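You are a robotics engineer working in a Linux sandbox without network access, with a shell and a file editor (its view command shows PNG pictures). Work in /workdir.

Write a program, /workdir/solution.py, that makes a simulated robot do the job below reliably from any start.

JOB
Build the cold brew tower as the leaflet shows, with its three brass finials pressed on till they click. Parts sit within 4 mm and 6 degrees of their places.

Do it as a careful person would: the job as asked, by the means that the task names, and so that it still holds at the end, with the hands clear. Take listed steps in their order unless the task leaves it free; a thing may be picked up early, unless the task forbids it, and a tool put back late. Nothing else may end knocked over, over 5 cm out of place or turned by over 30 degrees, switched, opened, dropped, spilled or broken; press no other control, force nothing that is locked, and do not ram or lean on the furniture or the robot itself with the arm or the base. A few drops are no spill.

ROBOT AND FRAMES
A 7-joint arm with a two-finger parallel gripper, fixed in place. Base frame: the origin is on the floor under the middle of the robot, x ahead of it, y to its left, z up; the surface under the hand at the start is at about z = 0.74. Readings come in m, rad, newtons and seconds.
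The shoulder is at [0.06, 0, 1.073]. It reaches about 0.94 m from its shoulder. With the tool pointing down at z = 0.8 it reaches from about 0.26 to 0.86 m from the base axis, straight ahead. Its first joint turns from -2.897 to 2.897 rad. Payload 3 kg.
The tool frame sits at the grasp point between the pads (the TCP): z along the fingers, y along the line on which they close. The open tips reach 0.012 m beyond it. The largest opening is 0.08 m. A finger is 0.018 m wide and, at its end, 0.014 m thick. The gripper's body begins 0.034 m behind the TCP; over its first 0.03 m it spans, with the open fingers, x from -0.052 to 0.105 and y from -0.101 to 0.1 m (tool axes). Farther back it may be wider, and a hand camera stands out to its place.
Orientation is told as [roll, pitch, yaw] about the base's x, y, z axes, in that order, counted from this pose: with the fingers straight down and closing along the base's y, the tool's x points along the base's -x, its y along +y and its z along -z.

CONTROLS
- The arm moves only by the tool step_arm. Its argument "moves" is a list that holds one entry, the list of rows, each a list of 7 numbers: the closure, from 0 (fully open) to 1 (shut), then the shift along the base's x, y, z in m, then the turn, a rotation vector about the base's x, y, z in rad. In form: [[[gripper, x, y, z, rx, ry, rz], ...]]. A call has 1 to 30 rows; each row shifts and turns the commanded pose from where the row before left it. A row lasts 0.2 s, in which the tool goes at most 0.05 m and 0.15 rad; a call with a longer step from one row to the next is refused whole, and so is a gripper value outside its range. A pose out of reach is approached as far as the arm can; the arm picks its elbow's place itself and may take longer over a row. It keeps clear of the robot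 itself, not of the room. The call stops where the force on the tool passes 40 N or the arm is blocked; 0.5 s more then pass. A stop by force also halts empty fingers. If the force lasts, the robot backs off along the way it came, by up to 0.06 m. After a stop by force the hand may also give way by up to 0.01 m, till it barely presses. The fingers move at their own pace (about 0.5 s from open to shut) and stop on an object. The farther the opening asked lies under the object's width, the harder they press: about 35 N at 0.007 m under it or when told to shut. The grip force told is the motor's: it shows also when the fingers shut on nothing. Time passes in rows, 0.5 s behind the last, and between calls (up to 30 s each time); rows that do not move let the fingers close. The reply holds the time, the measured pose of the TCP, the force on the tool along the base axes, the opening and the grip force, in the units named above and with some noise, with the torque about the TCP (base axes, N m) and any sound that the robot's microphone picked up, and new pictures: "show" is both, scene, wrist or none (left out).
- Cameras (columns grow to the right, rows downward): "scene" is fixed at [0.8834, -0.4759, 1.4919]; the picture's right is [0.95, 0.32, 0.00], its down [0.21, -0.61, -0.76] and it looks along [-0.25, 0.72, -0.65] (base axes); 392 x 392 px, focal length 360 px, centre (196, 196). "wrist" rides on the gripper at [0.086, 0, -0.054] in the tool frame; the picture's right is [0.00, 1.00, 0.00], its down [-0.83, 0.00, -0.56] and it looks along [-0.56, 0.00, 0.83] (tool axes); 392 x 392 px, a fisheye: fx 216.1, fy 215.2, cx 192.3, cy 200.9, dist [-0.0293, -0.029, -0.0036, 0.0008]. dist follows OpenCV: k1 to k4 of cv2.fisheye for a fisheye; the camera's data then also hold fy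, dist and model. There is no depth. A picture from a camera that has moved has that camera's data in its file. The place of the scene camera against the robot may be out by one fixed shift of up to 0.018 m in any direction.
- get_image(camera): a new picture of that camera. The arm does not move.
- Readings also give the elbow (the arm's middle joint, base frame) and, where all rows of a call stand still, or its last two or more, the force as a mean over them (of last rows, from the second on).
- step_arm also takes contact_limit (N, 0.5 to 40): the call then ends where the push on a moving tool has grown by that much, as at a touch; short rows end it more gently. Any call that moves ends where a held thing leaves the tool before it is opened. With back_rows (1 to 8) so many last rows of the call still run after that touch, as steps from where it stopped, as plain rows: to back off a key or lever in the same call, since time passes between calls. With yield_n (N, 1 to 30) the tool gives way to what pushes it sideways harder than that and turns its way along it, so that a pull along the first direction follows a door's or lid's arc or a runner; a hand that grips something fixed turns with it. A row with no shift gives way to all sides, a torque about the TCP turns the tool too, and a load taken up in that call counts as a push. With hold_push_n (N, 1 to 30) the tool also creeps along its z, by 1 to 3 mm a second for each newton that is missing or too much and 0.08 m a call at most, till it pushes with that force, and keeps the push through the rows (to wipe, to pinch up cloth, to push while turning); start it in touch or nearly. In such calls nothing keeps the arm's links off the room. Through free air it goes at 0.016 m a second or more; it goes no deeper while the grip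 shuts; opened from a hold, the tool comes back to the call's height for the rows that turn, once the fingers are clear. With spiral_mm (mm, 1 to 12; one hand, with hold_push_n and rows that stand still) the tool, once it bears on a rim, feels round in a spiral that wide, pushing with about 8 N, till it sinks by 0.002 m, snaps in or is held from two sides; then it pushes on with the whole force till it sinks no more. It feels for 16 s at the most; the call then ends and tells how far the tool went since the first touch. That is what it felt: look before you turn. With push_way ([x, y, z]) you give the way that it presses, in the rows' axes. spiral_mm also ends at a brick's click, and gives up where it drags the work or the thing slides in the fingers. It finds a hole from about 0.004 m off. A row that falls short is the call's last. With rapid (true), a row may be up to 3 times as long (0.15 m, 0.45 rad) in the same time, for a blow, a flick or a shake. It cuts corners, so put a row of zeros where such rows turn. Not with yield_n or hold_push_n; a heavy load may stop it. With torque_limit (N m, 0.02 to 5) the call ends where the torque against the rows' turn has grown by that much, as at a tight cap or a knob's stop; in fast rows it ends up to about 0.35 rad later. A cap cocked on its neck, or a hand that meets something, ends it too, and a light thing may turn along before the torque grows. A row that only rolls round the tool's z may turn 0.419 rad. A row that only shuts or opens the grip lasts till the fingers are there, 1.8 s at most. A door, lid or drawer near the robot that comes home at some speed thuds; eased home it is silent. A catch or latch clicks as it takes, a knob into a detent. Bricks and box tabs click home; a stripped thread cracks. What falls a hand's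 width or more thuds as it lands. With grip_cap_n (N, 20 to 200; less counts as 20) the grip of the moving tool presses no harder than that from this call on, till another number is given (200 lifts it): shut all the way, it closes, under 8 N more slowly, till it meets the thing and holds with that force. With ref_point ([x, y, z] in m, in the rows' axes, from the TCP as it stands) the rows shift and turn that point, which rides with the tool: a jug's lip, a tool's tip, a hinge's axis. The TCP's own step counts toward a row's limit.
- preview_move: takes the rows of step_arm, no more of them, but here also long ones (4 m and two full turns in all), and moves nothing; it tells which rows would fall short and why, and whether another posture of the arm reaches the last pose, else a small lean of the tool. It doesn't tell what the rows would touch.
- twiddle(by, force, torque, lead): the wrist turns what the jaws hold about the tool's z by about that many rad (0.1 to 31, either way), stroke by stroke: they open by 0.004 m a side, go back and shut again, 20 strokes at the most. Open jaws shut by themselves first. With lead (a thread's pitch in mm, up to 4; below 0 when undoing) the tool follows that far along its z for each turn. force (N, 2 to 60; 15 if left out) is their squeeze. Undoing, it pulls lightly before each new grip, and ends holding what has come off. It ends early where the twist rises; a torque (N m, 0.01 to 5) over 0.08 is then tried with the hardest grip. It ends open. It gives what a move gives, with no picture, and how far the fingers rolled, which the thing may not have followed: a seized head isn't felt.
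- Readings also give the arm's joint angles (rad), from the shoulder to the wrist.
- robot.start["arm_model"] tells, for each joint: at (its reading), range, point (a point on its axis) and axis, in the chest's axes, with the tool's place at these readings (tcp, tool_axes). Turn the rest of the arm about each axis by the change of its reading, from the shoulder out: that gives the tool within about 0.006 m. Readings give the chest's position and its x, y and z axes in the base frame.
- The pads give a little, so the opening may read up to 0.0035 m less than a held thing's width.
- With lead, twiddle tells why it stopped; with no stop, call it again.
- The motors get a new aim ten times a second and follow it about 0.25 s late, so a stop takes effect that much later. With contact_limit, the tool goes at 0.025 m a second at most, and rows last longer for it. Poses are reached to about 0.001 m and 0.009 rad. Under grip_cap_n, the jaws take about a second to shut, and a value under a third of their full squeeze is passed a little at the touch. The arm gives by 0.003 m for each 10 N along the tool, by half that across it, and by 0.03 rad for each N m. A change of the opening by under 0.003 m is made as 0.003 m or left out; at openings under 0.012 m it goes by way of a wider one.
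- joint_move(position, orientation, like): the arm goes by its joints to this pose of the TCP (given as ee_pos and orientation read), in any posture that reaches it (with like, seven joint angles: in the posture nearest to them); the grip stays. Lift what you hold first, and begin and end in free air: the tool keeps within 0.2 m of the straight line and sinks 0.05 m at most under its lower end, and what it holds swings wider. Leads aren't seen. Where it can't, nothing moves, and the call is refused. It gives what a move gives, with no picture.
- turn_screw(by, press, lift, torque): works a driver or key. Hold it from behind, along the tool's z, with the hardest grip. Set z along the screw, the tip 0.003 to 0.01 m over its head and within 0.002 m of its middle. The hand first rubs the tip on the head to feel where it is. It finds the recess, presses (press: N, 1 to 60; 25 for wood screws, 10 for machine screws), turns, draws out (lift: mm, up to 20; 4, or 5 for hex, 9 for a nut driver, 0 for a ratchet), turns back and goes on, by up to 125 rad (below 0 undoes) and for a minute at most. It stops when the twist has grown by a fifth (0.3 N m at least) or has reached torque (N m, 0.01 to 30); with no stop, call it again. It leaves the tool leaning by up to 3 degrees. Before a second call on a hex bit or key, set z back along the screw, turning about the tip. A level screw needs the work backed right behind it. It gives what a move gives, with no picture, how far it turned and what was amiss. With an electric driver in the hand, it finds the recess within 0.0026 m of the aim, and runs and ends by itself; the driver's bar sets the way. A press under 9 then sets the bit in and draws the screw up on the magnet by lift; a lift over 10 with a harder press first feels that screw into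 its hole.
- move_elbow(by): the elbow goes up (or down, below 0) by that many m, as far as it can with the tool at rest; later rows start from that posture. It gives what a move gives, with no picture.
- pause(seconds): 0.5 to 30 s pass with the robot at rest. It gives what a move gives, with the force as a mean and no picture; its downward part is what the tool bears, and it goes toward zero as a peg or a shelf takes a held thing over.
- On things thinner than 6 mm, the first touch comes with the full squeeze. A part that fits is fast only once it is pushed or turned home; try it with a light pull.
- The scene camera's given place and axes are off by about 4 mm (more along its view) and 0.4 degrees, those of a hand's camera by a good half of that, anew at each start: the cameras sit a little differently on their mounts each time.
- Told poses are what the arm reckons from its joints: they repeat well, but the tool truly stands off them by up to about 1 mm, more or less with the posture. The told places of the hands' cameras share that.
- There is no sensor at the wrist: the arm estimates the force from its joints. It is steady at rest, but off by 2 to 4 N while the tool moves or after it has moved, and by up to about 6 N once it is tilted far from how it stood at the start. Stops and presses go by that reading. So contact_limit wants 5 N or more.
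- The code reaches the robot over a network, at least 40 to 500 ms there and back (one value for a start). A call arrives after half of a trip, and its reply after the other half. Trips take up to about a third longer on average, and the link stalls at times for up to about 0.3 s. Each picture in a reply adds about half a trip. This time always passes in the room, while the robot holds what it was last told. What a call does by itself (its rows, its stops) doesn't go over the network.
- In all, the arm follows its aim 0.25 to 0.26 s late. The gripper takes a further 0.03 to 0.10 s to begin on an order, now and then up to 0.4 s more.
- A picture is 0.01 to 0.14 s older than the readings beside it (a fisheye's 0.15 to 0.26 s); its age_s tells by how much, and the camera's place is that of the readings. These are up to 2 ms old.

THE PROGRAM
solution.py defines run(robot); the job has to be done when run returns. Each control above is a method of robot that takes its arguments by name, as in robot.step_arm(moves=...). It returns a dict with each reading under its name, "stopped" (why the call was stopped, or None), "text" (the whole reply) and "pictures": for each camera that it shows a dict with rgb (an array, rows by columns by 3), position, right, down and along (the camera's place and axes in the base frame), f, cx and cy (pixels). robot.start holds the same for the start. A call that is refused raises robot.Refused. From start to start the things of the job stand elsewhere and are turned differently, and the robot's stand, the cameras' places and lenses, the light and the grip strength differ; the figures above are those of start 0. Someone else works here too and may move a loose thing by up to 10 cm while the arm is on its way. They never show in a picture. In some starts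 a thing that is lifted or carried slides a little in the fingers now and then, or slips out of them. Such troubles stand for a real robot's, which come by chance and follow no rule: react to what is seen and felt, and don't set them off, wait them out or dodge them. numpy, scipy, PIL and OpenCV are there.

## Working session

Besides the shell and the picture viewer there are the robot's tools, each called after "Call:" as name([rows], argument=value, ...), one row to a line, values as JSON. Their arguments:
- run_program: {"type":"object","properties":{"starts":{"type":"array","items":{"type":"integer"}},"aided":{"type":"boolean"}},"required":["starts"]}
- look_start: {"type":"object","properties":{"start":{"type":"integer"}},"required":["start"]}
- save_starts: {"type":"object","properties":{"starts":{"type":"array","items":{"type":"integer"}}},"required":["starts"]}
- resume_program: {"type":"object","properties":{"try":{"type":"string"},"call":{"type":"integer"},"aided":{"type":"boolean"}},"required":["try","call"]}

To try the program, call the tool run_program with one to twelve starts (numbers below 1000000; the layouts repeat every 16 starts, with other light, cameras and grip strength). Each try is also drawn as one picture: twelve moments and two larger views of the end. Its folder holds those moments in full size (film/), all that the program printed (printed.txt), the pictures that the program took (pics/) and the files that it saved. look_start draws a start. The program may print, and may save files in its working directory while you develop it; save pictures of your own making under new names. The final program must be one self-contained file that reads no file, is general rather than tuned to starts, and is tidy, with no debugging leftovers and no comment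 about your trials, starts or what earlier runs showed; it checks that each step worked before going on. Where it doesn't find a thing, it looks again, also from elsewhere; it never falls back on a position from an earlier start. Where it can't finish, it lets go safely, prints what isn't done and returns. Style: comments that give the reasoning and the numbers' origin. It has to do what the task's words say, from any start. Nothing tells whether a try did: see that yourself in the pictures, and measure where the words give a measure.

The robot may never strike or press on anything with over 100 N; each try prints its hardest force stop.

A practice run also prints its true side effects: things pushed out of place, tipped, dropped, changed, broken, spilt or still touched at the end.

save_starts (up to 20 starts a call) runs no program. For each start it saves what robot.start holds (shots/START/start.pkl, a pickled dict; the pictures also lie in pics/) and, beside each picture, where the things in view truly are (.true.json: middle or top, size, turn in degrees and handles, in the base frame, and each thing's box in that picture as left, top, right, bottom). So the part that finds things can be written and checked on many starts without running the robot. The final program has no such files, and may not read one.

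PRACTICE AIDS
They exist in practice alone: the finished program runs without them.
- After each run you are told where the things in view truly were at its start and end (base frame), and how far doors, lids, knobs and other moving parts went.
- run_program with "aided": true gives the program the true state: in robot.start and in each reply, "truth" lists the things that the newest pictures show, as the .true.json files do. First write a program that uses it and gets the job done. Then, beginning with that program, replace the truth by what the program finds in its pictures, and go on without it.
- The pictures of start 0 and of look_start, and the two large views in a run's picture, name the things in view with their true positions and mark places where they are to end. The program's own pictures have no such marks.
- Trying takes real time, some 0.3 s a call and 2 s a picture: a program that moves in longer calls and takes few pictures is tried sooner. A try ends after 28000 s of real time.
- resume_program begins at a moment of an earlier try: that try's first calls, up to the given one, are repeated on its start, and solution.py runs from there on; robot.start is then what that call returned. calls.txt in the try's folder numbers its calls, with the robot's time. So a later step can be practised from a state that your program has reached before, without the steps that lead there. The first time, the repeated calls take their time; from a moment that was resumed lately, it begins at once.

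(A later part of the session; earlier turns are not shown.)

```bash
        carrier, others, views = replace(group[0]), without(self.parts, *group), []
        lowest = max(cylinders_of(group)[:, 4].max() + 0.06, TABLE + 0.18) + (self.held.shape.tips if self.held else 0)
        for twist in (self.arm.pose.twist, 0.0, np.pi):
            views.append(self.look(self.outlook(facing(carrier.at, twist).within_reach(), carrier.at, lowest)))
            found, score = TableMap(views, carrier.at, 0.2).find(carrier.kind, others)
            DEV.note("again", carrier.kind, found.at, score)  #dev
            if score >= FOUND:
                break
        else:
            raise Trouble(f"the {carrier.kind} is not near where it was")
        if carrier.kind == "base":
            found = self.base_in(views, replace(found, axes=carrier.axes), others)
        period = {"base": THIRDS[1], "shelf": THIRDS[1], "rack": np.pi}.get(carrier.kind)
        found.axes = turn(carrier.yaw + (wrap(found.yaw - carrier.yaw, period) if period else 0.0))
        carry_along(group, carrier, found)
        self.changed |= apart(carrier.at, found.at) > 0.01


def carry_along(group, before, after):
    """Move the parts of a group over the table as one of them has moved."""
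    rotation, origin, goal = turn(after.yaw - before.yaw), before.at, np.r_[after.at[:2], before.at[2]]
    for member in group:
        member.at, member.axes = goal + rotation @ (member.at - origin), rotation @ member.axes
EOF
cat > src/h_job.py <<'EOF'


# --------------------------------------------------------------------------
# Taking parts and seating them.
# --------------------------------------------------------------------------

SEATED = 0.0018    # depths are felt to 0.6 mm, and the shallowest seat is 4 mm deep
# Where to try again after landing on a rim: most seats leave 0.5 to 1 mm of play.
PECKS = [np.zeros(3)] * 2 + [r * heading(angle) for r in (0.0009, 0.0018) for angle in np.array([0, 3, 1, 4, 2, 5]) * np.pi / 3]
CHAMFERED = ("walnut post", "beech post", "shelf", "finial", "needle")    # these find their way under a push


class Builder(Bench):
    def __init__(self, robot):
        super().__init__(robot)
        self.steps = leaflet_steps()
        self.planner = None
        self.parked = []          # loose parts that have been moved to a better spot
        self.grip = None          # how the held part was taken,
        self.origin = None        # where it stood,
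        self.first_seen = None    # and how it looked in the hand then

    # ---- taking ----

    def take(self, candidates, step=None):
        """Look at one of the candidates, grip it and lift it."""
        for _ in range(5):
            plan = self.planner.plan(candidates, self.parts, step, step and step.seat(self.tower))
            if plan is None:
                self.changed = True
                raise Trouble(f"no room for a grip on the {candidates[0].kind}")
            part, grip, pose = plan
            DEV.note("plan", part.kind, "r %.2f twist %.2f pitch %.2f" % (polar(part.at)[0], pose.twist, grip.pitch))  #dev
            before, rise = replace(part), lift_for(part)
            self.arm.closure = 1 - grip.opening / FULL_OPENING
            slender = part.shape.height > 0.1    # its sides are seen best from the slant
            view = self.look(self.outlook(pose, None if slender else part.at, pose.tcp[2] + rise))
            if not self.locate(part, view, self.besides(part)):
                self.find_again(part)
            elif apart(before.at, part.at) < 0.005 and self.check_neighbours(part, view):
                break
        else:
            raise Trouble(f"the {part.kind} was never where it was looked for")
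        pose = grip.pose(part.at, pose.yaw + wrap(part.yaw - before.yaw))
        above = pose.moved(rise * UP)
        self.travel(above)
        why = self.attempt([pose], step=0.005, contact_limit=TOUCH)
        if why is None:
            self.servo(np.zeros(3), pose.tcp, 0.001)
        if why or np.linalg.norm(self.arm.tcp - pose.tcp) > 0.002:
            self.go([above], step=0.01)
            raise Trouble(f"the fingers did not get down round the {part.kind}")
        self.arm.jaws(0.0, show="wrist")
        DEV.note("gripped", part.kind, self.arm.opening, self.arm.reply["finger_force"])  #dev
        if abs(self.arm.opening - part.shape.width + 0.0008) > 0.0025:    # the pads give by 0.8 mm
            opening = self.arm.opening
            self.arm.jaws(grip.opening)
            self.go([above], step=0.01)
            raise Trouble(f"the jaws closed to {opening:.4f} on the {part.kind}")
        self.parts.remove(part)
        self.grip, self.origin = grip, part
        self.held = in_tool(part, self.arm.tcp, self.arm.axes)
        self.first_seen, _ = self.in_hand(self.view(), self.held, (0.001, 0.001, 0.0007, 0, 0.005, 0), "ref")
        self.held.at[1] = self.first_seen.at[1] = 0.0    # once it is free, the jaws centre it
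        self.go([above], step=0.006)

    def in_hand(self, view, held, spread, tag, search=()):
        """The held part as a picture shows it, in tool axes."""
        tcp, axes, level = self.arm.tcp, self.arm.axes, turn(self.arm.pose.yaw)
        found, support = measure([view], in_room(held, tcp, axes), self.parts, spread, search, level, tcp)
        if tag: DEV.fit(tag, view, in_room(held, tcp, axes), found, support, self.parts, level)  #dev
        return in_tool(found, tcp, axes), support

    def check_hand(self, view, tag):
        """Follow the part if it has slid or swung between the pads.  Against a
        dark ground a free fit wanders, so it has to beat the old pose clearly."""
        _, unmoved = self.in_hand(view, self.first_seen, (0.0004, 0.0004, 0.0004, 0, 0.003, 0), None)
        now, support = self.in_hand(view, self.first_seen, (0.001, 0.0005, 0.005, 0, 0.1, 0), tag,
                                    [(0, span(0.001, 0.001)), (2, span(0.008, 0.001) - 0.004), (4, span(0.4, 0.02))])
        if support > max(unmoved + 0.15, SEEN):
            DEV.note("SLID", (now.at - self.first_seen.at) * 1e3, unmoved)  #dev
            self.held = replace(now, at=self.held.at + now.at - self.first_seen.at,
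                                axes=now.axes @ self.first_seen.axes.T @ self.held.axes)
            self.first_seen = now

    # ---- seating ----

    def servo(self, point, goal, within=0.00035):
        """Bring a point of the tool over the goal, by the readings.  The joints
        stick through steps under 1 mm, so a small step backs off first."""
        for _ in range(6):
            miss = (goal - self.arm.tcp - self.arm.axes @ point) * [1, 1, 0]
            size = np.linalg.norm(miss)
            DEV.trace(size)  #dev
            if size < within:
                break
            pose = self.arm.pose
            self.go([pose.moved(miss)] if size > 0.0012 else [pose.moved(-0.0015 * miss / size)] * 2 + [pose.moved(0.6 * miss)])

    def pose_for(self, step, yaw, height):
        """The tool's pose that holds the part upright, so high over its seat."""
        seat, axis = step.seat(self.tower), FINGERS_DOWN @ self.held.axes[:, 2]
        pose = Pose(np.zeros(3), yaw, -np.arctan2(axis[0], axis[2]))
        if step.caged:    # between the posts the hand can neither tilt nor shift
            if abs(pose.pitch) > 0.09 or abs(self.held.at[0] - self.grip.behind) > 0.003:
                raise Trouble(f"the {step.kind} hangs askew in the fingers")
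            pose.pitch = 0.0
        if step.kind == "shelf":
            pose.yaw += wrap(seat.yaw - in_room(self.held, pose.tcp, pose.axes).yaw, THIRDS[1])
        return pose.moved(seat.at + height * UP - pose.axes @ self.held.at)

    def over_seat(self, step):
        return self.held_part().at[2] - step.seat(self.tower).at[2]

    def check_seat(self, step, view):
        """Measure what the part is to sit on.  False if the tower has been moved."""
        seen = []
        for name in (step.guide,) if step.guide else step.hosts:
            host = self.tower[name]
            others = self.besides(host)
            if in_sight(view, host, others) > 0.1:
                found, support = measure([view], host, others, (0.002, 0.002, 0.0007, 0, 0, 0.02 * (host.kind in ("base", "shelf"))),
                                         [(0, span(0.003, 0.001)), (1, span(0.003, 0.001))])
                DEV.fit("hover", view, host, found, support, others, turn(self.arm.pose.yaw))  #dev
                seen.append(support)
                if support >= SEEN:
                    carry_along(self.tower.values() if step.guide else [host], replace(host), found)
        return max(seen, default=1) > SEEN / 2

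    def rod_top(self, step, view):
        """Where the rod ends that the lid has to be threaded on; it may lean."""
        rod = self.tower[step.threads]
        found, support = measure([view], rod, self.besides(rod), (0.0005, 0.0005, 0.0007, 0.03, 0.03, 0),
                                 [(3, span(0.05, 0.01)), (4, span(0.05, 0.01))])
        DEV.fit("rod", view, rod, found, support, self.besides(rod), turn(self.arm.pose.yaw))  #dev
        return (found if support >= SEEN else rod).point([0, 0, rod.shape.height])

    def push(self, force, rows):
        self.attempt([], rest=rows, hold_push_n=force, push_way=[0, 0, -1])

    def pass_gate(self, step, yaw, number):
        """From over one gate, down to over the next one or onto the seat."""
        gate, last = step.gates[number], number + 1 == len(step.gates)
        floor = 0.0 if last else min(step.gates[number + 1] + HOVER, gate - 0.004)
        for peck in PECKS:
            view = self.look()
            self.check_hand(view, "hand")
            if not self.check_seat(step, view):
                raise Trouble(f"the place for the {step.kind} is not as it was")
            goal = self.rod_top(step, view) if step.threads and number == 0 else step.seat(self.tower).at
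            shift = (goal - step.seat(self.tower).at) * [1, 1, 0] + peck @ turn(yaw).T
            self.go([self.pose_for(step, yaw, gate + 0.003).moved(shift)], step=0.003, contact_limit=TOUCH)
            if gate:
                self.servo(self.held.at, step.seat(self.tower).at + shift, 0.00035 if last else 0.0007)
            DEV.note("miss", (self.held_part().at - step.seat(self.tower).at - shift) * 1e3)  #dev
            # Slowly through the gate, so that a landing on a rim stays light; the
            # last move aims 3 mm too deep, so that it ends on the seat by touch.
            lined_up, height = self.arm.pose, self.over_seat(step)
            end = floor - 0.003 * last
            slow = [lined_up.moved((z - height) * UP) for z in np.arange(height - 0.0012, max(gate - 0.004, end), -0.0012)]
            why = self.attempt(slow + [lined_up.moved((end - height) * UP)], step=0.002 if last else 0.005, contact_limit=TOUCH)
            DEV.note("down", (why or "")[:18], (self.held_part().at - step.seat(self.tower).at) * 1e3, self.arm.reply["ft_force"])  #dev
            if why is None and not last:
                return
            if self.over_seat(step) > floor + SEATED and last and (step.kind in CHAMFERED or self.over_seat(step) < gate - 0.003):
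                self.push(10, 8)
                DEV.note("pushed", (self.held_part().at - step.seat(self.tower).at) * 1e3, self.arm.reply["ft_force"])  #dev
            self.check_hand(self.look(), "touch")
            # A finial rests on its catch until it is pressed.
            if last and self.over_seat(step) < (0.006 if step.kind == "finial" else SEATED):
                return
            self.rise(self.pose_for(step, yaw, gate + HOVER))
        raise Trouble(f"the {step.kind} does not go in")

    def rise(self, pose):
        """Straight up to the pose's height.  After a push, the first try only
        takes the load off, as the commanded pose lies deep."""
        for _ in range(3):
            if self.arm.tcp[2] < pose.tcp[2] - 0.002:
                self.go([replace(pose, tcp=self.arm.pose.at_height(pose.tcp[2]).tcp)], step=0.006)

    def put(self, step):
        """Set the held part on its seat, let go and look at it."""
        _, pose = self.planner.seat_pose(self.grip, step, step.seat(self.tower), cylinders_of(self.parts),
                                         self.arm.pose.twist if step.place else 0.0)
        if pose is None:
            raise Trouble(f"no room for the hand at the {step.kind}'s place")
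        self.travel(self.pose_for(step, pose.yaw, step.gates[0] + HOVER))
        for number in range(len(step.gates)):
            self.pass_gate(step, pose.yaw, number)
        if step.kind == "finial" and not step.place:
            self.push(28, 10)
            DEV.note("pressed", (self.held_part().at - step.seat(self.tower).at) * 1e3, self.arm.reply["ft_force"], self.arm.clicks)  #dev
            self.check_hand(self.look(), "pushed")
        part = step.seat(self.tower)
        part = replace(part, at=np.r_[self.held_part().at[:2], part.at[2]])
        clear = self.pose_for(step, pose.yaw, max(part.shape.height - part.shape.tips + 0.025, step.caged * (step.gates[0] + HOVER)))
        self.held = None
        self.parts.append(part)
        self.arm.jaws(self.grip.opening)
        self.rise(clear)
        self.check_placed(part, self.look())
        self.arm.straighten()
        return part

    def check_placed(self, part, view):
        """The part must stand as it was let go; if not, it counts as loose again."""
        others, level, spin = self.besides(part), turn(self.arm.pose.yaw), 0.02 * (part.kind == "shelf")
        seated, support = measure([view], part, others, (0.001, 0.001, 0.0007, 0.002, 0.002, spin),
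                                  [(0, span(0.002, 0.001)), (1, span(0.002, 0.001))], level)
        DEV.fit("placed", view, part, seated, support, others, level)  #dev
        free, better = measure([view], part, others, (0.001, 0.001, 0.004, 0.08, 0.08, spin),
                               [(2, span(0.004, 0.001) + 0.003), (3, span(0.12, 0.03)), (4, span(0.12, 0.03))], level)
        DEV.fit("free", view, part, free, better, others, level)  #dev
        if better > support + 0.15 and (free.at[2] > part.at[2] + 0.002 or free.lean > 0.05):
            part.at, part.axes, part.built = free.at, free.axes, False
            raise Trouble(f"the {part.kind} does not sit flat")
        if support < SEEN / 2:
            part.built, self.lost = False, part
            raise Trouble(f"the {part.kind} is not where it was let go")
        part.at, part.axes = np.r_[seated.at[:2], part.at[2]], turn(seated.yaw)

    # ---- the whole job ----

    def make_room(self):
        while self.changed and (part := self.planner.in_the_way(self.parts, self.tower, self.parked)):
            DEV.note("=== park", part.kind)  #dev
            self.take([part])
            self.parked.append(self.put(setting_down(self.planner.parking_place(part, self.grip, self.parts, self.tower))))
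        self.changed = False

    def do(self, step):
        if self.held:
            self.put(setting_down(self.origin))
        if self.lost:
            self.find_again(self.lost)
            self.lost = None
        self.make_room()
        candidates = loose(step.kind, self.parts)
        # A post that stands free on the table goes first: it could be knocked over.
        self.take([part for part in candidates if not part.racked] or candidates, step)
        self.tower[step.name] = self.put(step)

    def build(self):
        if not DEV.restore(self):  #dev
          self.survey(); self.refine_mount()  #dev
        #final self.survey()
        #final self.refine_mount()
        self.planner = Planner(self.room, self.steps)
        for step in self.steps:
            if step.name in self.tower: continue  #dev
            if DEV.checkpoint(self, step.name): return  #dev
            for _ in range(4):
                try:
                    self.do(step)
                    break
                except Trouble as trouble:
                    print(f"{step.name}: {trouble}")
            else:
                raise Trouble(f"the {step.name} is not in place")
        self.travel(facing(heading(polar(self.arm.tcp)[1]) * 0.38 + [*SHOULDER[:2], 1.15], 0.0))


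def run(robot):
    robot = DEV.wrap(robot)  #dev
    builder = Builder(robot)
    try:
        builder.build()
    except Trouble as trouble:
        print("Not finished:", trouble)
    finally:  #dev
        DEV.save(builder)  #dev
EOF
python3 - <<'EOF'
# patch the old checkpoint to the corrected heights
import pickle,numpy as np
S=pickle.load(open('runs/019_start24/states.pkl','rb')); s=S['finial 1']
Z={'coaster':.762,'carafe':.774,'white lid':.84,'grounds glass':.878,'filter':.883,'red lid':.928,'lower shelf':.886,'upper shelf':.998,'beech post 1':.898,'beech post 2':.898,'beech post 3':.898}
for k,z in Z.items(): s['parts'][s['tower'][k]][1][2]=z
for p in s['parts']:
    if p[0]=='beech post': print(p[1])
pickle.dump(S,open('runs/019_start24/states.pkl','wb'))
EOF
sed -i 's/b.arm.closure, b.arm.aim_tcp, b.arm.aim_axes = s\["arm"\]/b.arm.closure, b.arm.aim_tcp, b.arm.aim_axes = s["arm"]; b.changed = len(b.tower) == 1/' dev/devlog.py
python3 dev/build.py resume 019_start24 "finial 1"
```

```text
[0.72246418 0.31474341 0.898     ]
[0.60568009 0.33798195 0.898     ]
[0.64362742 0.2261984  0.898     ]
resume try 019_start24 call 313
1715 lines
```

Call:
resume_program(try="019_start24", call=313)

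```text
start 24: the program ran to its end; ended at 1031 s after 117 calls; force stops 0; side effects: none; picture: runs/020_start24/film.png
truly, at the start (base frame, m): round tower base middle [0.656, 0.293, 0.753], turned 49.0 degrees; long walnut post middle [0.483, 0.6, 0.829], turned -27.0 degrees; short beech post middle [0.482, 0.544, 0.825], turned -27.0 degrees; long walnut post middle [0.527, 0.577, 0.829], turned -27.0 degrees; short beech post middle [0.527, 0.522, 0.825], turned -27.0 degrees; long walnut post middle [0.572, 0.555, 0.829], turned -27.0 degrees; short beech post middle [0.571, 0.499, 0.825], turned -27.0 degrees; three-armed shelf middle [0.381, 0.314, 0.746], turned -14.0 degrees; three-armed shelf middle [0.171, 0.446, 0.746], turned 65.0 degrees; cork coaster middle [0.596, 0.136, 0.748], turned -61.0 degrees; straight glass carafe middle [0.673, 0.071, 0.776], turned -69.0 degrees; white drip lid middle [0.712, 0.0, 0.748], turned 43.0 degrees; short grounds glass middle [0.781, -0.099, 0.768], turned 18.0 degrees; stemmed steel filter middle [0.59, 0.008, 0.78], turned 93.0 degrees; red shower lid middle [0.638, -0.081, 0.748], turned -32.0 degrees; tall water glass middle [0.778, 0.171, 0.777], turned -79.0 degrees
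truly, at the end (base frame, m): round tower base middle [0.656, 0.293, 0.753], turned 49.0 degrees; long walnut post middle [0.643, 0.227, 0.831], turned -59.0 degrees; short beech post middle [0.643, 0.227, 0.959], turned -59.0 degrees; long walnut post middle [0.605, 0.338, 0.831], turned -7.0 degrees; short beech post middle [0.605, 0.338, 0.959], turned -27.0 degrees; long walnut post middle [0.721, 0.315, 0.831], turned -9.0 degrees; short beech post middle [0.721, 0.315, 0.959], turned -11.0 degrees; three-armed shelf middle [0.673, 0.299, 0.892], turned -71.0 degrees; three-armed shelf middle [0.171, 0.446, 0.746], turned 65.0 degrees; cork coaster middle [0.657, 0.294, 0.77], turned -47.0 degrees; straight glass carafe middle [0.658, 0.294, 0.81], turned -57.0 degrees; white drip lid middle [0.659, 0.294, 0.848], turned 82.0 degrees; short grounds glass middle [0.657, 0.294, 0.906], turned 52.0 degrees; stemmed steel filter middle [0.657, 0.294, 0.923], turned 119.0 degrees; red shower lid middle [0.658, 0.294, 0.936], turned 3.0 degrees; tall water glass middle [0.374, 0.351, 0.777], turned -87.0 degrees
ss   sup 0.12 d [-4.2  4.8 -0.2] [0. 0. 0.]
  916 again rack [0.539 0.542 0.74 ] 0.8687705
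  916 plan water glass r 0.67 twist 0.00 pitch 0.00
  920   locate water glass   sup 0.13 d [-6.8  4.4  0.2] [0. 0. 0.]
  925 again rack [0.539 0.542 0.74 ] 0.87111485
  925 plan water glass r 0.67 twist 0.00 pitch 0.00
  929   locate water glass   sup 0.14 d [-4.9  6.3  0. ] [0. 0. 0.]
  934 again rack [0.539 0.542 0.74 ] 0.8680116
  934 plan water glass r 0.67 twist 0.00 pitch 0.00
  938   locate water glass   sup 0.12 d [-4.   4.8 -0.3] [0. 0. 0.]
  942 again rack [0.539 0.542 0.74 ] 0.8671086
water glass: the water glass was never where it was looked for
  942 plan water glass r 0.67 twist 0.00 pitch 0.00
  947   locate water glass   sup 0.14 d [-4.   3.6  0.2] [0. 0. 0.]
  951 again rack [0.539 0.542 0.74 ] 0.8691051
  951 plan water glass r 0.67 twist 0.00 pitch 0.00
  956   locate water glass   sup 0.12 d [-4.   2.9 -0.1] [0. 0. 0.]
  960 again rack [0.541 0.542 0.74 ] 0.8699174
  960 plan water glass r 0.67 twist 0.00 pitch 0.00
  964   locate water glass   sup 0.13 d [-4.   5.4  0.1] [0. 0. 0.]
  969 again rack [0.539 0.542 0.74 ] 0.8685739
  969 plan water glass r 0.67 twist 0.00 pitch 0.00
  973   locate water glass   sup 0.14 d [-5.3  6.1 -0. ] [0. 0. 0.]
  978 again rack [0.539 0.544 0.74 ] 0.86630666
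  978 plan water glass r 0.67 twist 0.00 pitch 0.00
  982   locate water glass   sup 0.13 d [-7.1  2.7 -0.1] [0. 0. 0.]
  986 again rack [0.539 0.542 0.74 ] 0.8692521
water glass: the water glass was never where it was looked for
  986 plan water glass r 0.67 twist 0.00 pitch 0.00
  991   locate water glass   sup 0.13 d [-4.4  2.4  0.1] [0. 0. 0.]
  995 again rack [0.539 0.542 0.74 ] 0.8680637
  995 plan water glass r 0.67 twist 0.00 pitch 0.00
 1000   locate water glass   sup 0.13 d [-2.9  5.3 -0.3] [0. 0. 0.]
 1004 again rack [0.539 0.542 0.74 ] 0.8681116
 1004 plan water glass r 0.67 twist 0.00 pitch 0.00
 1008   locate water glass   sup 0.12 d [-7.   3.4  0.3] [0. 0. 0.]
 1013 again rack [0.539 0.542 0.74 ] 0.8673568
 1013 plan water glass r 0.67 twist 0.00 pitch 0.00
 1017   locate water glass   sup 0.14 d [-4.3  7.2  0. ] [0. 0. 0.]
 1022 again rack [0.539 0.542 0.74 ] 0.86815965
 1022 plan water glass r 0.67 twist 0.00 pitch 0.00
 1026   locate water glass   sup 0.12 d [-3.3  5.  -0.2] [0. 0. 0.]
 1030 again rack [0.539 0.542 0.74 ] 0.8693042
water glass: the water glass was never where it was looked for
Not finished: the water glass is not in place
```

```bash
cd /workdir && wc -l src/*.py dev/*.py && cat runs/020_start24/printed.txt | head -150
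```

```text
   224 src/a_shapes.py
   236 src/b_view.py
   175 src/c_map.py
   239 src/d_room.py
    79 src/e_arm.py
   177 src/f_plan.py
   228 src/g_bench.py
   272 src/h_job.py
    55 dev/base.py
    12 dev/build.py
    11 dev/calall.py
    26 dev/col.py
    84 dev/devlog.py
    44 dev/dims.py
    45 dev/dims2.py
    20 dev/e1.py
    22 dev/fits.py
    59 dev/geo.py
    27 dev/ld.py
    14 dev/mont.py
    21 dev/orth.py
    12 dev/t1.py
    25 dev/t2.py
    13 dev/t3.py
    11 dev/t4.py
    22 dev/t5.py
     8 dev/t6.py
  2161 total
    0 === finial 1 (call 313)
    0 plan finial r 0.44 twist 0.00 pitch 0.00
  712   locate finial        sup 0.85 d [-0.   1.5  0.1] [0. 0. 0.]
  712   beside finial        sup 0.74 d [ 0.2 -0.2 -0.1] [0. 0. 0.]
  718 gripped finial 0.0183 29.7 servo 0.5
  718   ref    finial        sup 0.63 d [-0.2  0.3 -0.2] [-0. -0. -0.]
  727   hand   finial        sup 0.90 d [-0.2 -0.   0.6] [-0.  3. -0.]
  727   hover  shelf         sup 0.14 d [-0.2 -0.4 -0.2] [0. 0. 1.]
finial 1: the place for the finial is not as it was
  734   hand   finial        sup 0.64 d [ 0.   0.1 -0. ] [0. 1. 0.]
  736 miss [0.579 0.184 1.699]
  737 down stopped in row 4:  [0.379 0.284 0.199] [-1.2, -0.6, -0.2]
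  738   touch  finial        sup 0.67 d [ 0.2  0.2 -0.7] [ 0. -4. -0.]
  743   placed finial        sup 0.69 d [-0.2  0.  -0.3] [-0. -0.  0.]
  743   free   finial        sup 0.70 d [ 0.2 -0.  -0.9] [-11.  -9.   0.]
  743 plan finial r 0.48 twist 0.00 pitch 0.00
  747   locate finial        sup 0.66 d [-0.2  0.4  0. ] [0. 0. 0.]
  747   beside finial        sup 0.87 d [-0.2  0.8  0.1] [0. 0. 0.]
  753 gripped finial 0.0187 29.9 servo 0.1
  753   ref    finial        sup 0.62 d [-0.1 -0.1 -0.1] [-0.  0. -0.]
  762   hand   finial        sup 0.86 d [-0.4  0.1  0.6] [-0.  6. -0.]
  762   hover  shelf         sup 0.18 d [ 0.1  0.8 -0.9] [0. 0. 4.]
  763 miss [ 0.281  0.145 13.2  ] servo 0.3
  766 down stopped in row 11: [0.08  0.012 1.3  ] [-2.2, -0.4, 0.9]
  767   touch  finial        sup 0.75 d [-0.   0.1  0.4] [-0.  1. -0.]
  770   !! None {'heard': 'snap'} [ 0.56  0.65 -0.16  1.27  0.1   1.22 -0.05]
  770 pressed [ 1.255  0.661 -4.198] [-2.6, -0.9, 25.9] 0
  771   pushed finial        sup 0.62 d [-0.5  0.1  4.4] [-0. 19. -0.]
  771 SLID [ 0.449  0.1   -4.386] 0.0035019906
  778   placed finial        sup 0.72 d [-0.3 -0.2 -0.1] [ 0. -0. -0.]
  778   free   finial        sup 0.74 d [-0.2 -0.1 -0.4] [ 8.  9. -0.]
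  778 === finial 2 (call 344)
  778 plan finial r 0.45 twist 0.00 pitch 0.00
  786   locate finial        sup 0.81 d [1.3 1.1 0. ] [0. 0. 0.]
  793 gripped finial 0.0183 30.4 servo 0.2
  793   ref    finial        sup 0.65 d [ 0.1  0.4 -0.1] [ 0. -0. -0.]
  803   hand   finial        sup 0.76 d [0.1 0.  0.5] [ 0. -0.  0.]
  803   hover  shelf         sup 0.25 d [ 1.  -0.3  0.2] [0. 0. 4.]
  809 miss [ 0.171 -0.298 11.8  ] servo 0.6 0.8 0.8 0.3
  811 down stopped in row 9:  [0.571 0.102 1.6  ] [-0.8, -1.0, 1.6]
  812   touch  finial        sup 0.64 d [ 0.3 -0.1 -0.2] [ -0. -14.   0.]
  815   !! None {'heard': 'snap'} [ 0.68  0.33 -0.13  1.77  0.04  1.03 -0.03]
  815 pressed [ 1.552  0.698 -3.298] [-3.5, -2.1, 27.3] 0
  816   pushed finial        sup 0.66 d [0.1 0.1 3.5] [ 0. -9.  0.]
  816 SLID [-0.11   0.054 -3.46 ] 0.0041868435
  822   placed finial        sup 0.72 d [-0.8 -0.5 -0.2] [ 0. -0. -0.]
  822   free   finial        sup 0.69 d [-0.3 -0.4 -1.3] [ 4. -9. -0.]
  822 === finial 3 (call 365)
  822 plan finial r 0.44 twist 0.00 pitch 0.00
  829   locate finial        sup 0.83 d [0.1 0.3 0.2] [0. 0. 0.]
  835 gripped finial 0.0181 29.8 servo 0.1
  835   ref    finial        sup 0.71 d [-0.4  0.3 -0.3] [0. 0. 0.]
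  843   hand   finial        sup 0.92 d [0.2 0.1 0.3] [-0.  5.  0.]
  843   hover  shelf         sup 0.16 d [ 0.4 -0.3 -0.2] [ 0.  0. 11.]
  847 miss [-0.025 -0.33  13.2  ] servo 0.6 1.0 0.3
  850 down stopped in row 11: [ 0.547 -0.341  1.4  ] [-1.5, 0.2, 1.5]
  851   touch  finial        sup 0.88 d [0.3 0.1 0.5] [ -0. -19.  -0.]
  854   !! None {'heard': 'snap'} [ 0.56  0.29 -0.2   1.83  0.07  1.02 -0.04]
  854 pressed [ 2.034  0.663 -4.399] [-1.8, -1.5, 28.5] 0
  854   pushed finial        sup 0.77 d [-0.   0.3  5.2] [ 0. -6.  0.]
  854 SLID [-0.044  0.335 -5.236] 0.2284029
  861   placed finial        sup 0.79 d [-0.6 -0.2 -0.2] [ 0. -0.  0.]
  861   free   finial        sup 0.79 d [-0.4 -0.2 -0.6] [-0. 10.  0.]
  861 === water glass (call 383)
  861 plan water glass r 0.74 twist -0.35 pitch 0.17
  866   locate water glass   sup 0.63 d [-0.7  0.1  0.7] [0. 0. 0.]
  866   beside blue lid      sup 0.66 d [ 1.8  0.1 -0.2] [0. 0. 0.]
  871 gripped water glass 0.0578 30.1 servo 0.7
  871   ref    water glass   sup 0.75 d [0.  0.4 0.7] [-0. -2.  0.]
  879   hand   water glass   sup 0.69 d [0.1 0.1 0.1] [ 0. -1. -0.]
  879   hover  shelf         sup 0.27 d [5.4 0.4 0.2] [ 0.  0. -1.]
  884 miss [ 0.103 -0.063 22.601] servo 0.4 0.6 0.7 0.1
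  888 down  [ 0.303 -0.063 -3.499] [-2.1, -0.5, -1.3]
  889   touch  water glass   sup 0.70 d [-0.2  0.5  0.2] [ 0.  3. -0.]
  891   !! None {'heard': 'thud'} [ 0.58  0.51 -0.17  1.37  0.08  1.44 -0.04]
  894   placed water glass   sup 0.08 d [ 0.1 -0.4 -0.1] [ 0.  0. -0.]
  894   free   water glass   sup 0.16 d [0.4 0.1 5.6] [-72. 119.   0.]
water glass: the water glass is not where it was let go
  898 again rack [0.539 0.542 0.74 ] 0.8692697
  898 plan water glass r 0.67 twist 0.00 pitch 0.00
  903   locate water glass   sup 0.14 d [-7.1  3.5  0. ] [0. 0. 0.]
  907 again rack [0.539 0.542 0.74 ] 0.8674027
  907 plan water glass r 0.67 twist 0.00 pitch 0.00
  912   locate water glass   sup 0.12 d [-4.2  4.8 -0.2] [0. 0. 0.]
  916 again rack [0.539 0.542 0.74 ] 0.8687705
  916 plan water glass r 0.67 twist 0.00 pitch 0.00
  920   locate water glass   sup 0.13 d [-6.8  4.4  0.2] [0. 0. 0.]
  925 again rack [0.539 0.542 0.74 ] 0.87111485
  925 plan water glass r 0.67 twist 0.00 pitch 0.00
  929   locate water glass   sup 0.14 d [-4.9  6.3  0. ] [0. 0. 0.]
  934 again rack [0.539 0.542 0.74 ] 0.8680116
  934 plan water glass r 0.67 twist 0.00 pitch 0.00
  938   locate water glass   sup 0.12 d [-4.   4.8 -0.3] [0. 0. 0.]
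  942 again rack [0.539 0.542 0.74 ] 0.8671086
water glass: the water glass was never where it was looked for
  942 plan water glass r 0.67 twist 0.00 pitch 0.00
  947   locate water glass   sup 0.14 d [-4.   3.6  0.2] [0. 0. 0.]
  951 again rack [0.539 0.542 0.74 ] 0.8691051
  951 plan water glass r 0.67 twist 0.00 pitch 0.00
  956   locate water glass   sup 0.12 d [-4.   2.9 -0.1] [0. 0. 0.]
  960 again rack [0.541 0.542 0.74 ] 0.8699174
  960 plan water glass r 0.67 twist 0.00 pitch 0.00
  964   locate water glass   sup 0.13 d [-4.   5.4  0.1] [0. 0. 0.]
  969 again rack [0.539 0.542 0.74 ] 0.8685739
  969 plan water glass r 0.67 twist 0.00 pitch 0.00
  973   locate water glass   sup 0.14 d [-5.3  6.1 -0. ] [0. 0. 0.]
  978 again rack [0.539 0.544 0.74 ] 0.86630666
  978 plan water glass r 0.67 twist 0.00 pitch 0.00
  982   locate water glass   sup 0.13 d [-7.1  2.7 -0.1] [0. 0. 0.]
  986 again rack [0.539 0.542 0.74 ] 0.8692521
water glass: the water glass was never where it was looked for
  986 plan water glass r 0.67 twist 0.00 pitch 0.00
  991   locate water glass   sup 0.13 d [-4.4  2.4  0.1] [0. 0. 0.]
  995 again rack [0.539 0.542 0.74 ] 0.8680637
  995 plan water glass r 0.67 twist 0.00 pitch 0.00
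 1000   locate water glass   sup 0.13 d [-2.9  5.3 -0.3] [0. 0. 0.]
 1004 again rack [0.539 0.542 0.74 ] 0.8681116
 1004 plan water glass r 0.67 twist 0.00 pitch 0.00
 1008   locate water glass   sup 0.12 d [-7.   3.4  0.3] [0. 0. 0.]
 1013 again rack [0.539 0.542 0.74 ] 0.8673568
 1013 plan water glass r 0.67 twist 0.00 pitch 0.00
 1017   locate water glass   sup 0.14 d [-4.3  7.2  0. ] [0. 0. 0.]
 1022 again rack [0.539 0.542 0.74 ] 0.86815965
 1022 plan water glass r 0.67 twist 0.00 pitch 0.00
 1026   locate water glass   sup 0.12 d [-3.3  5.  -0.2] [0. 0. 0.]
 1030 again rack [0.539 0.542 0.74 ] 0.8693042
water glass: the water glass was never where it was looked for
Not finished: the water glass is not in place
```

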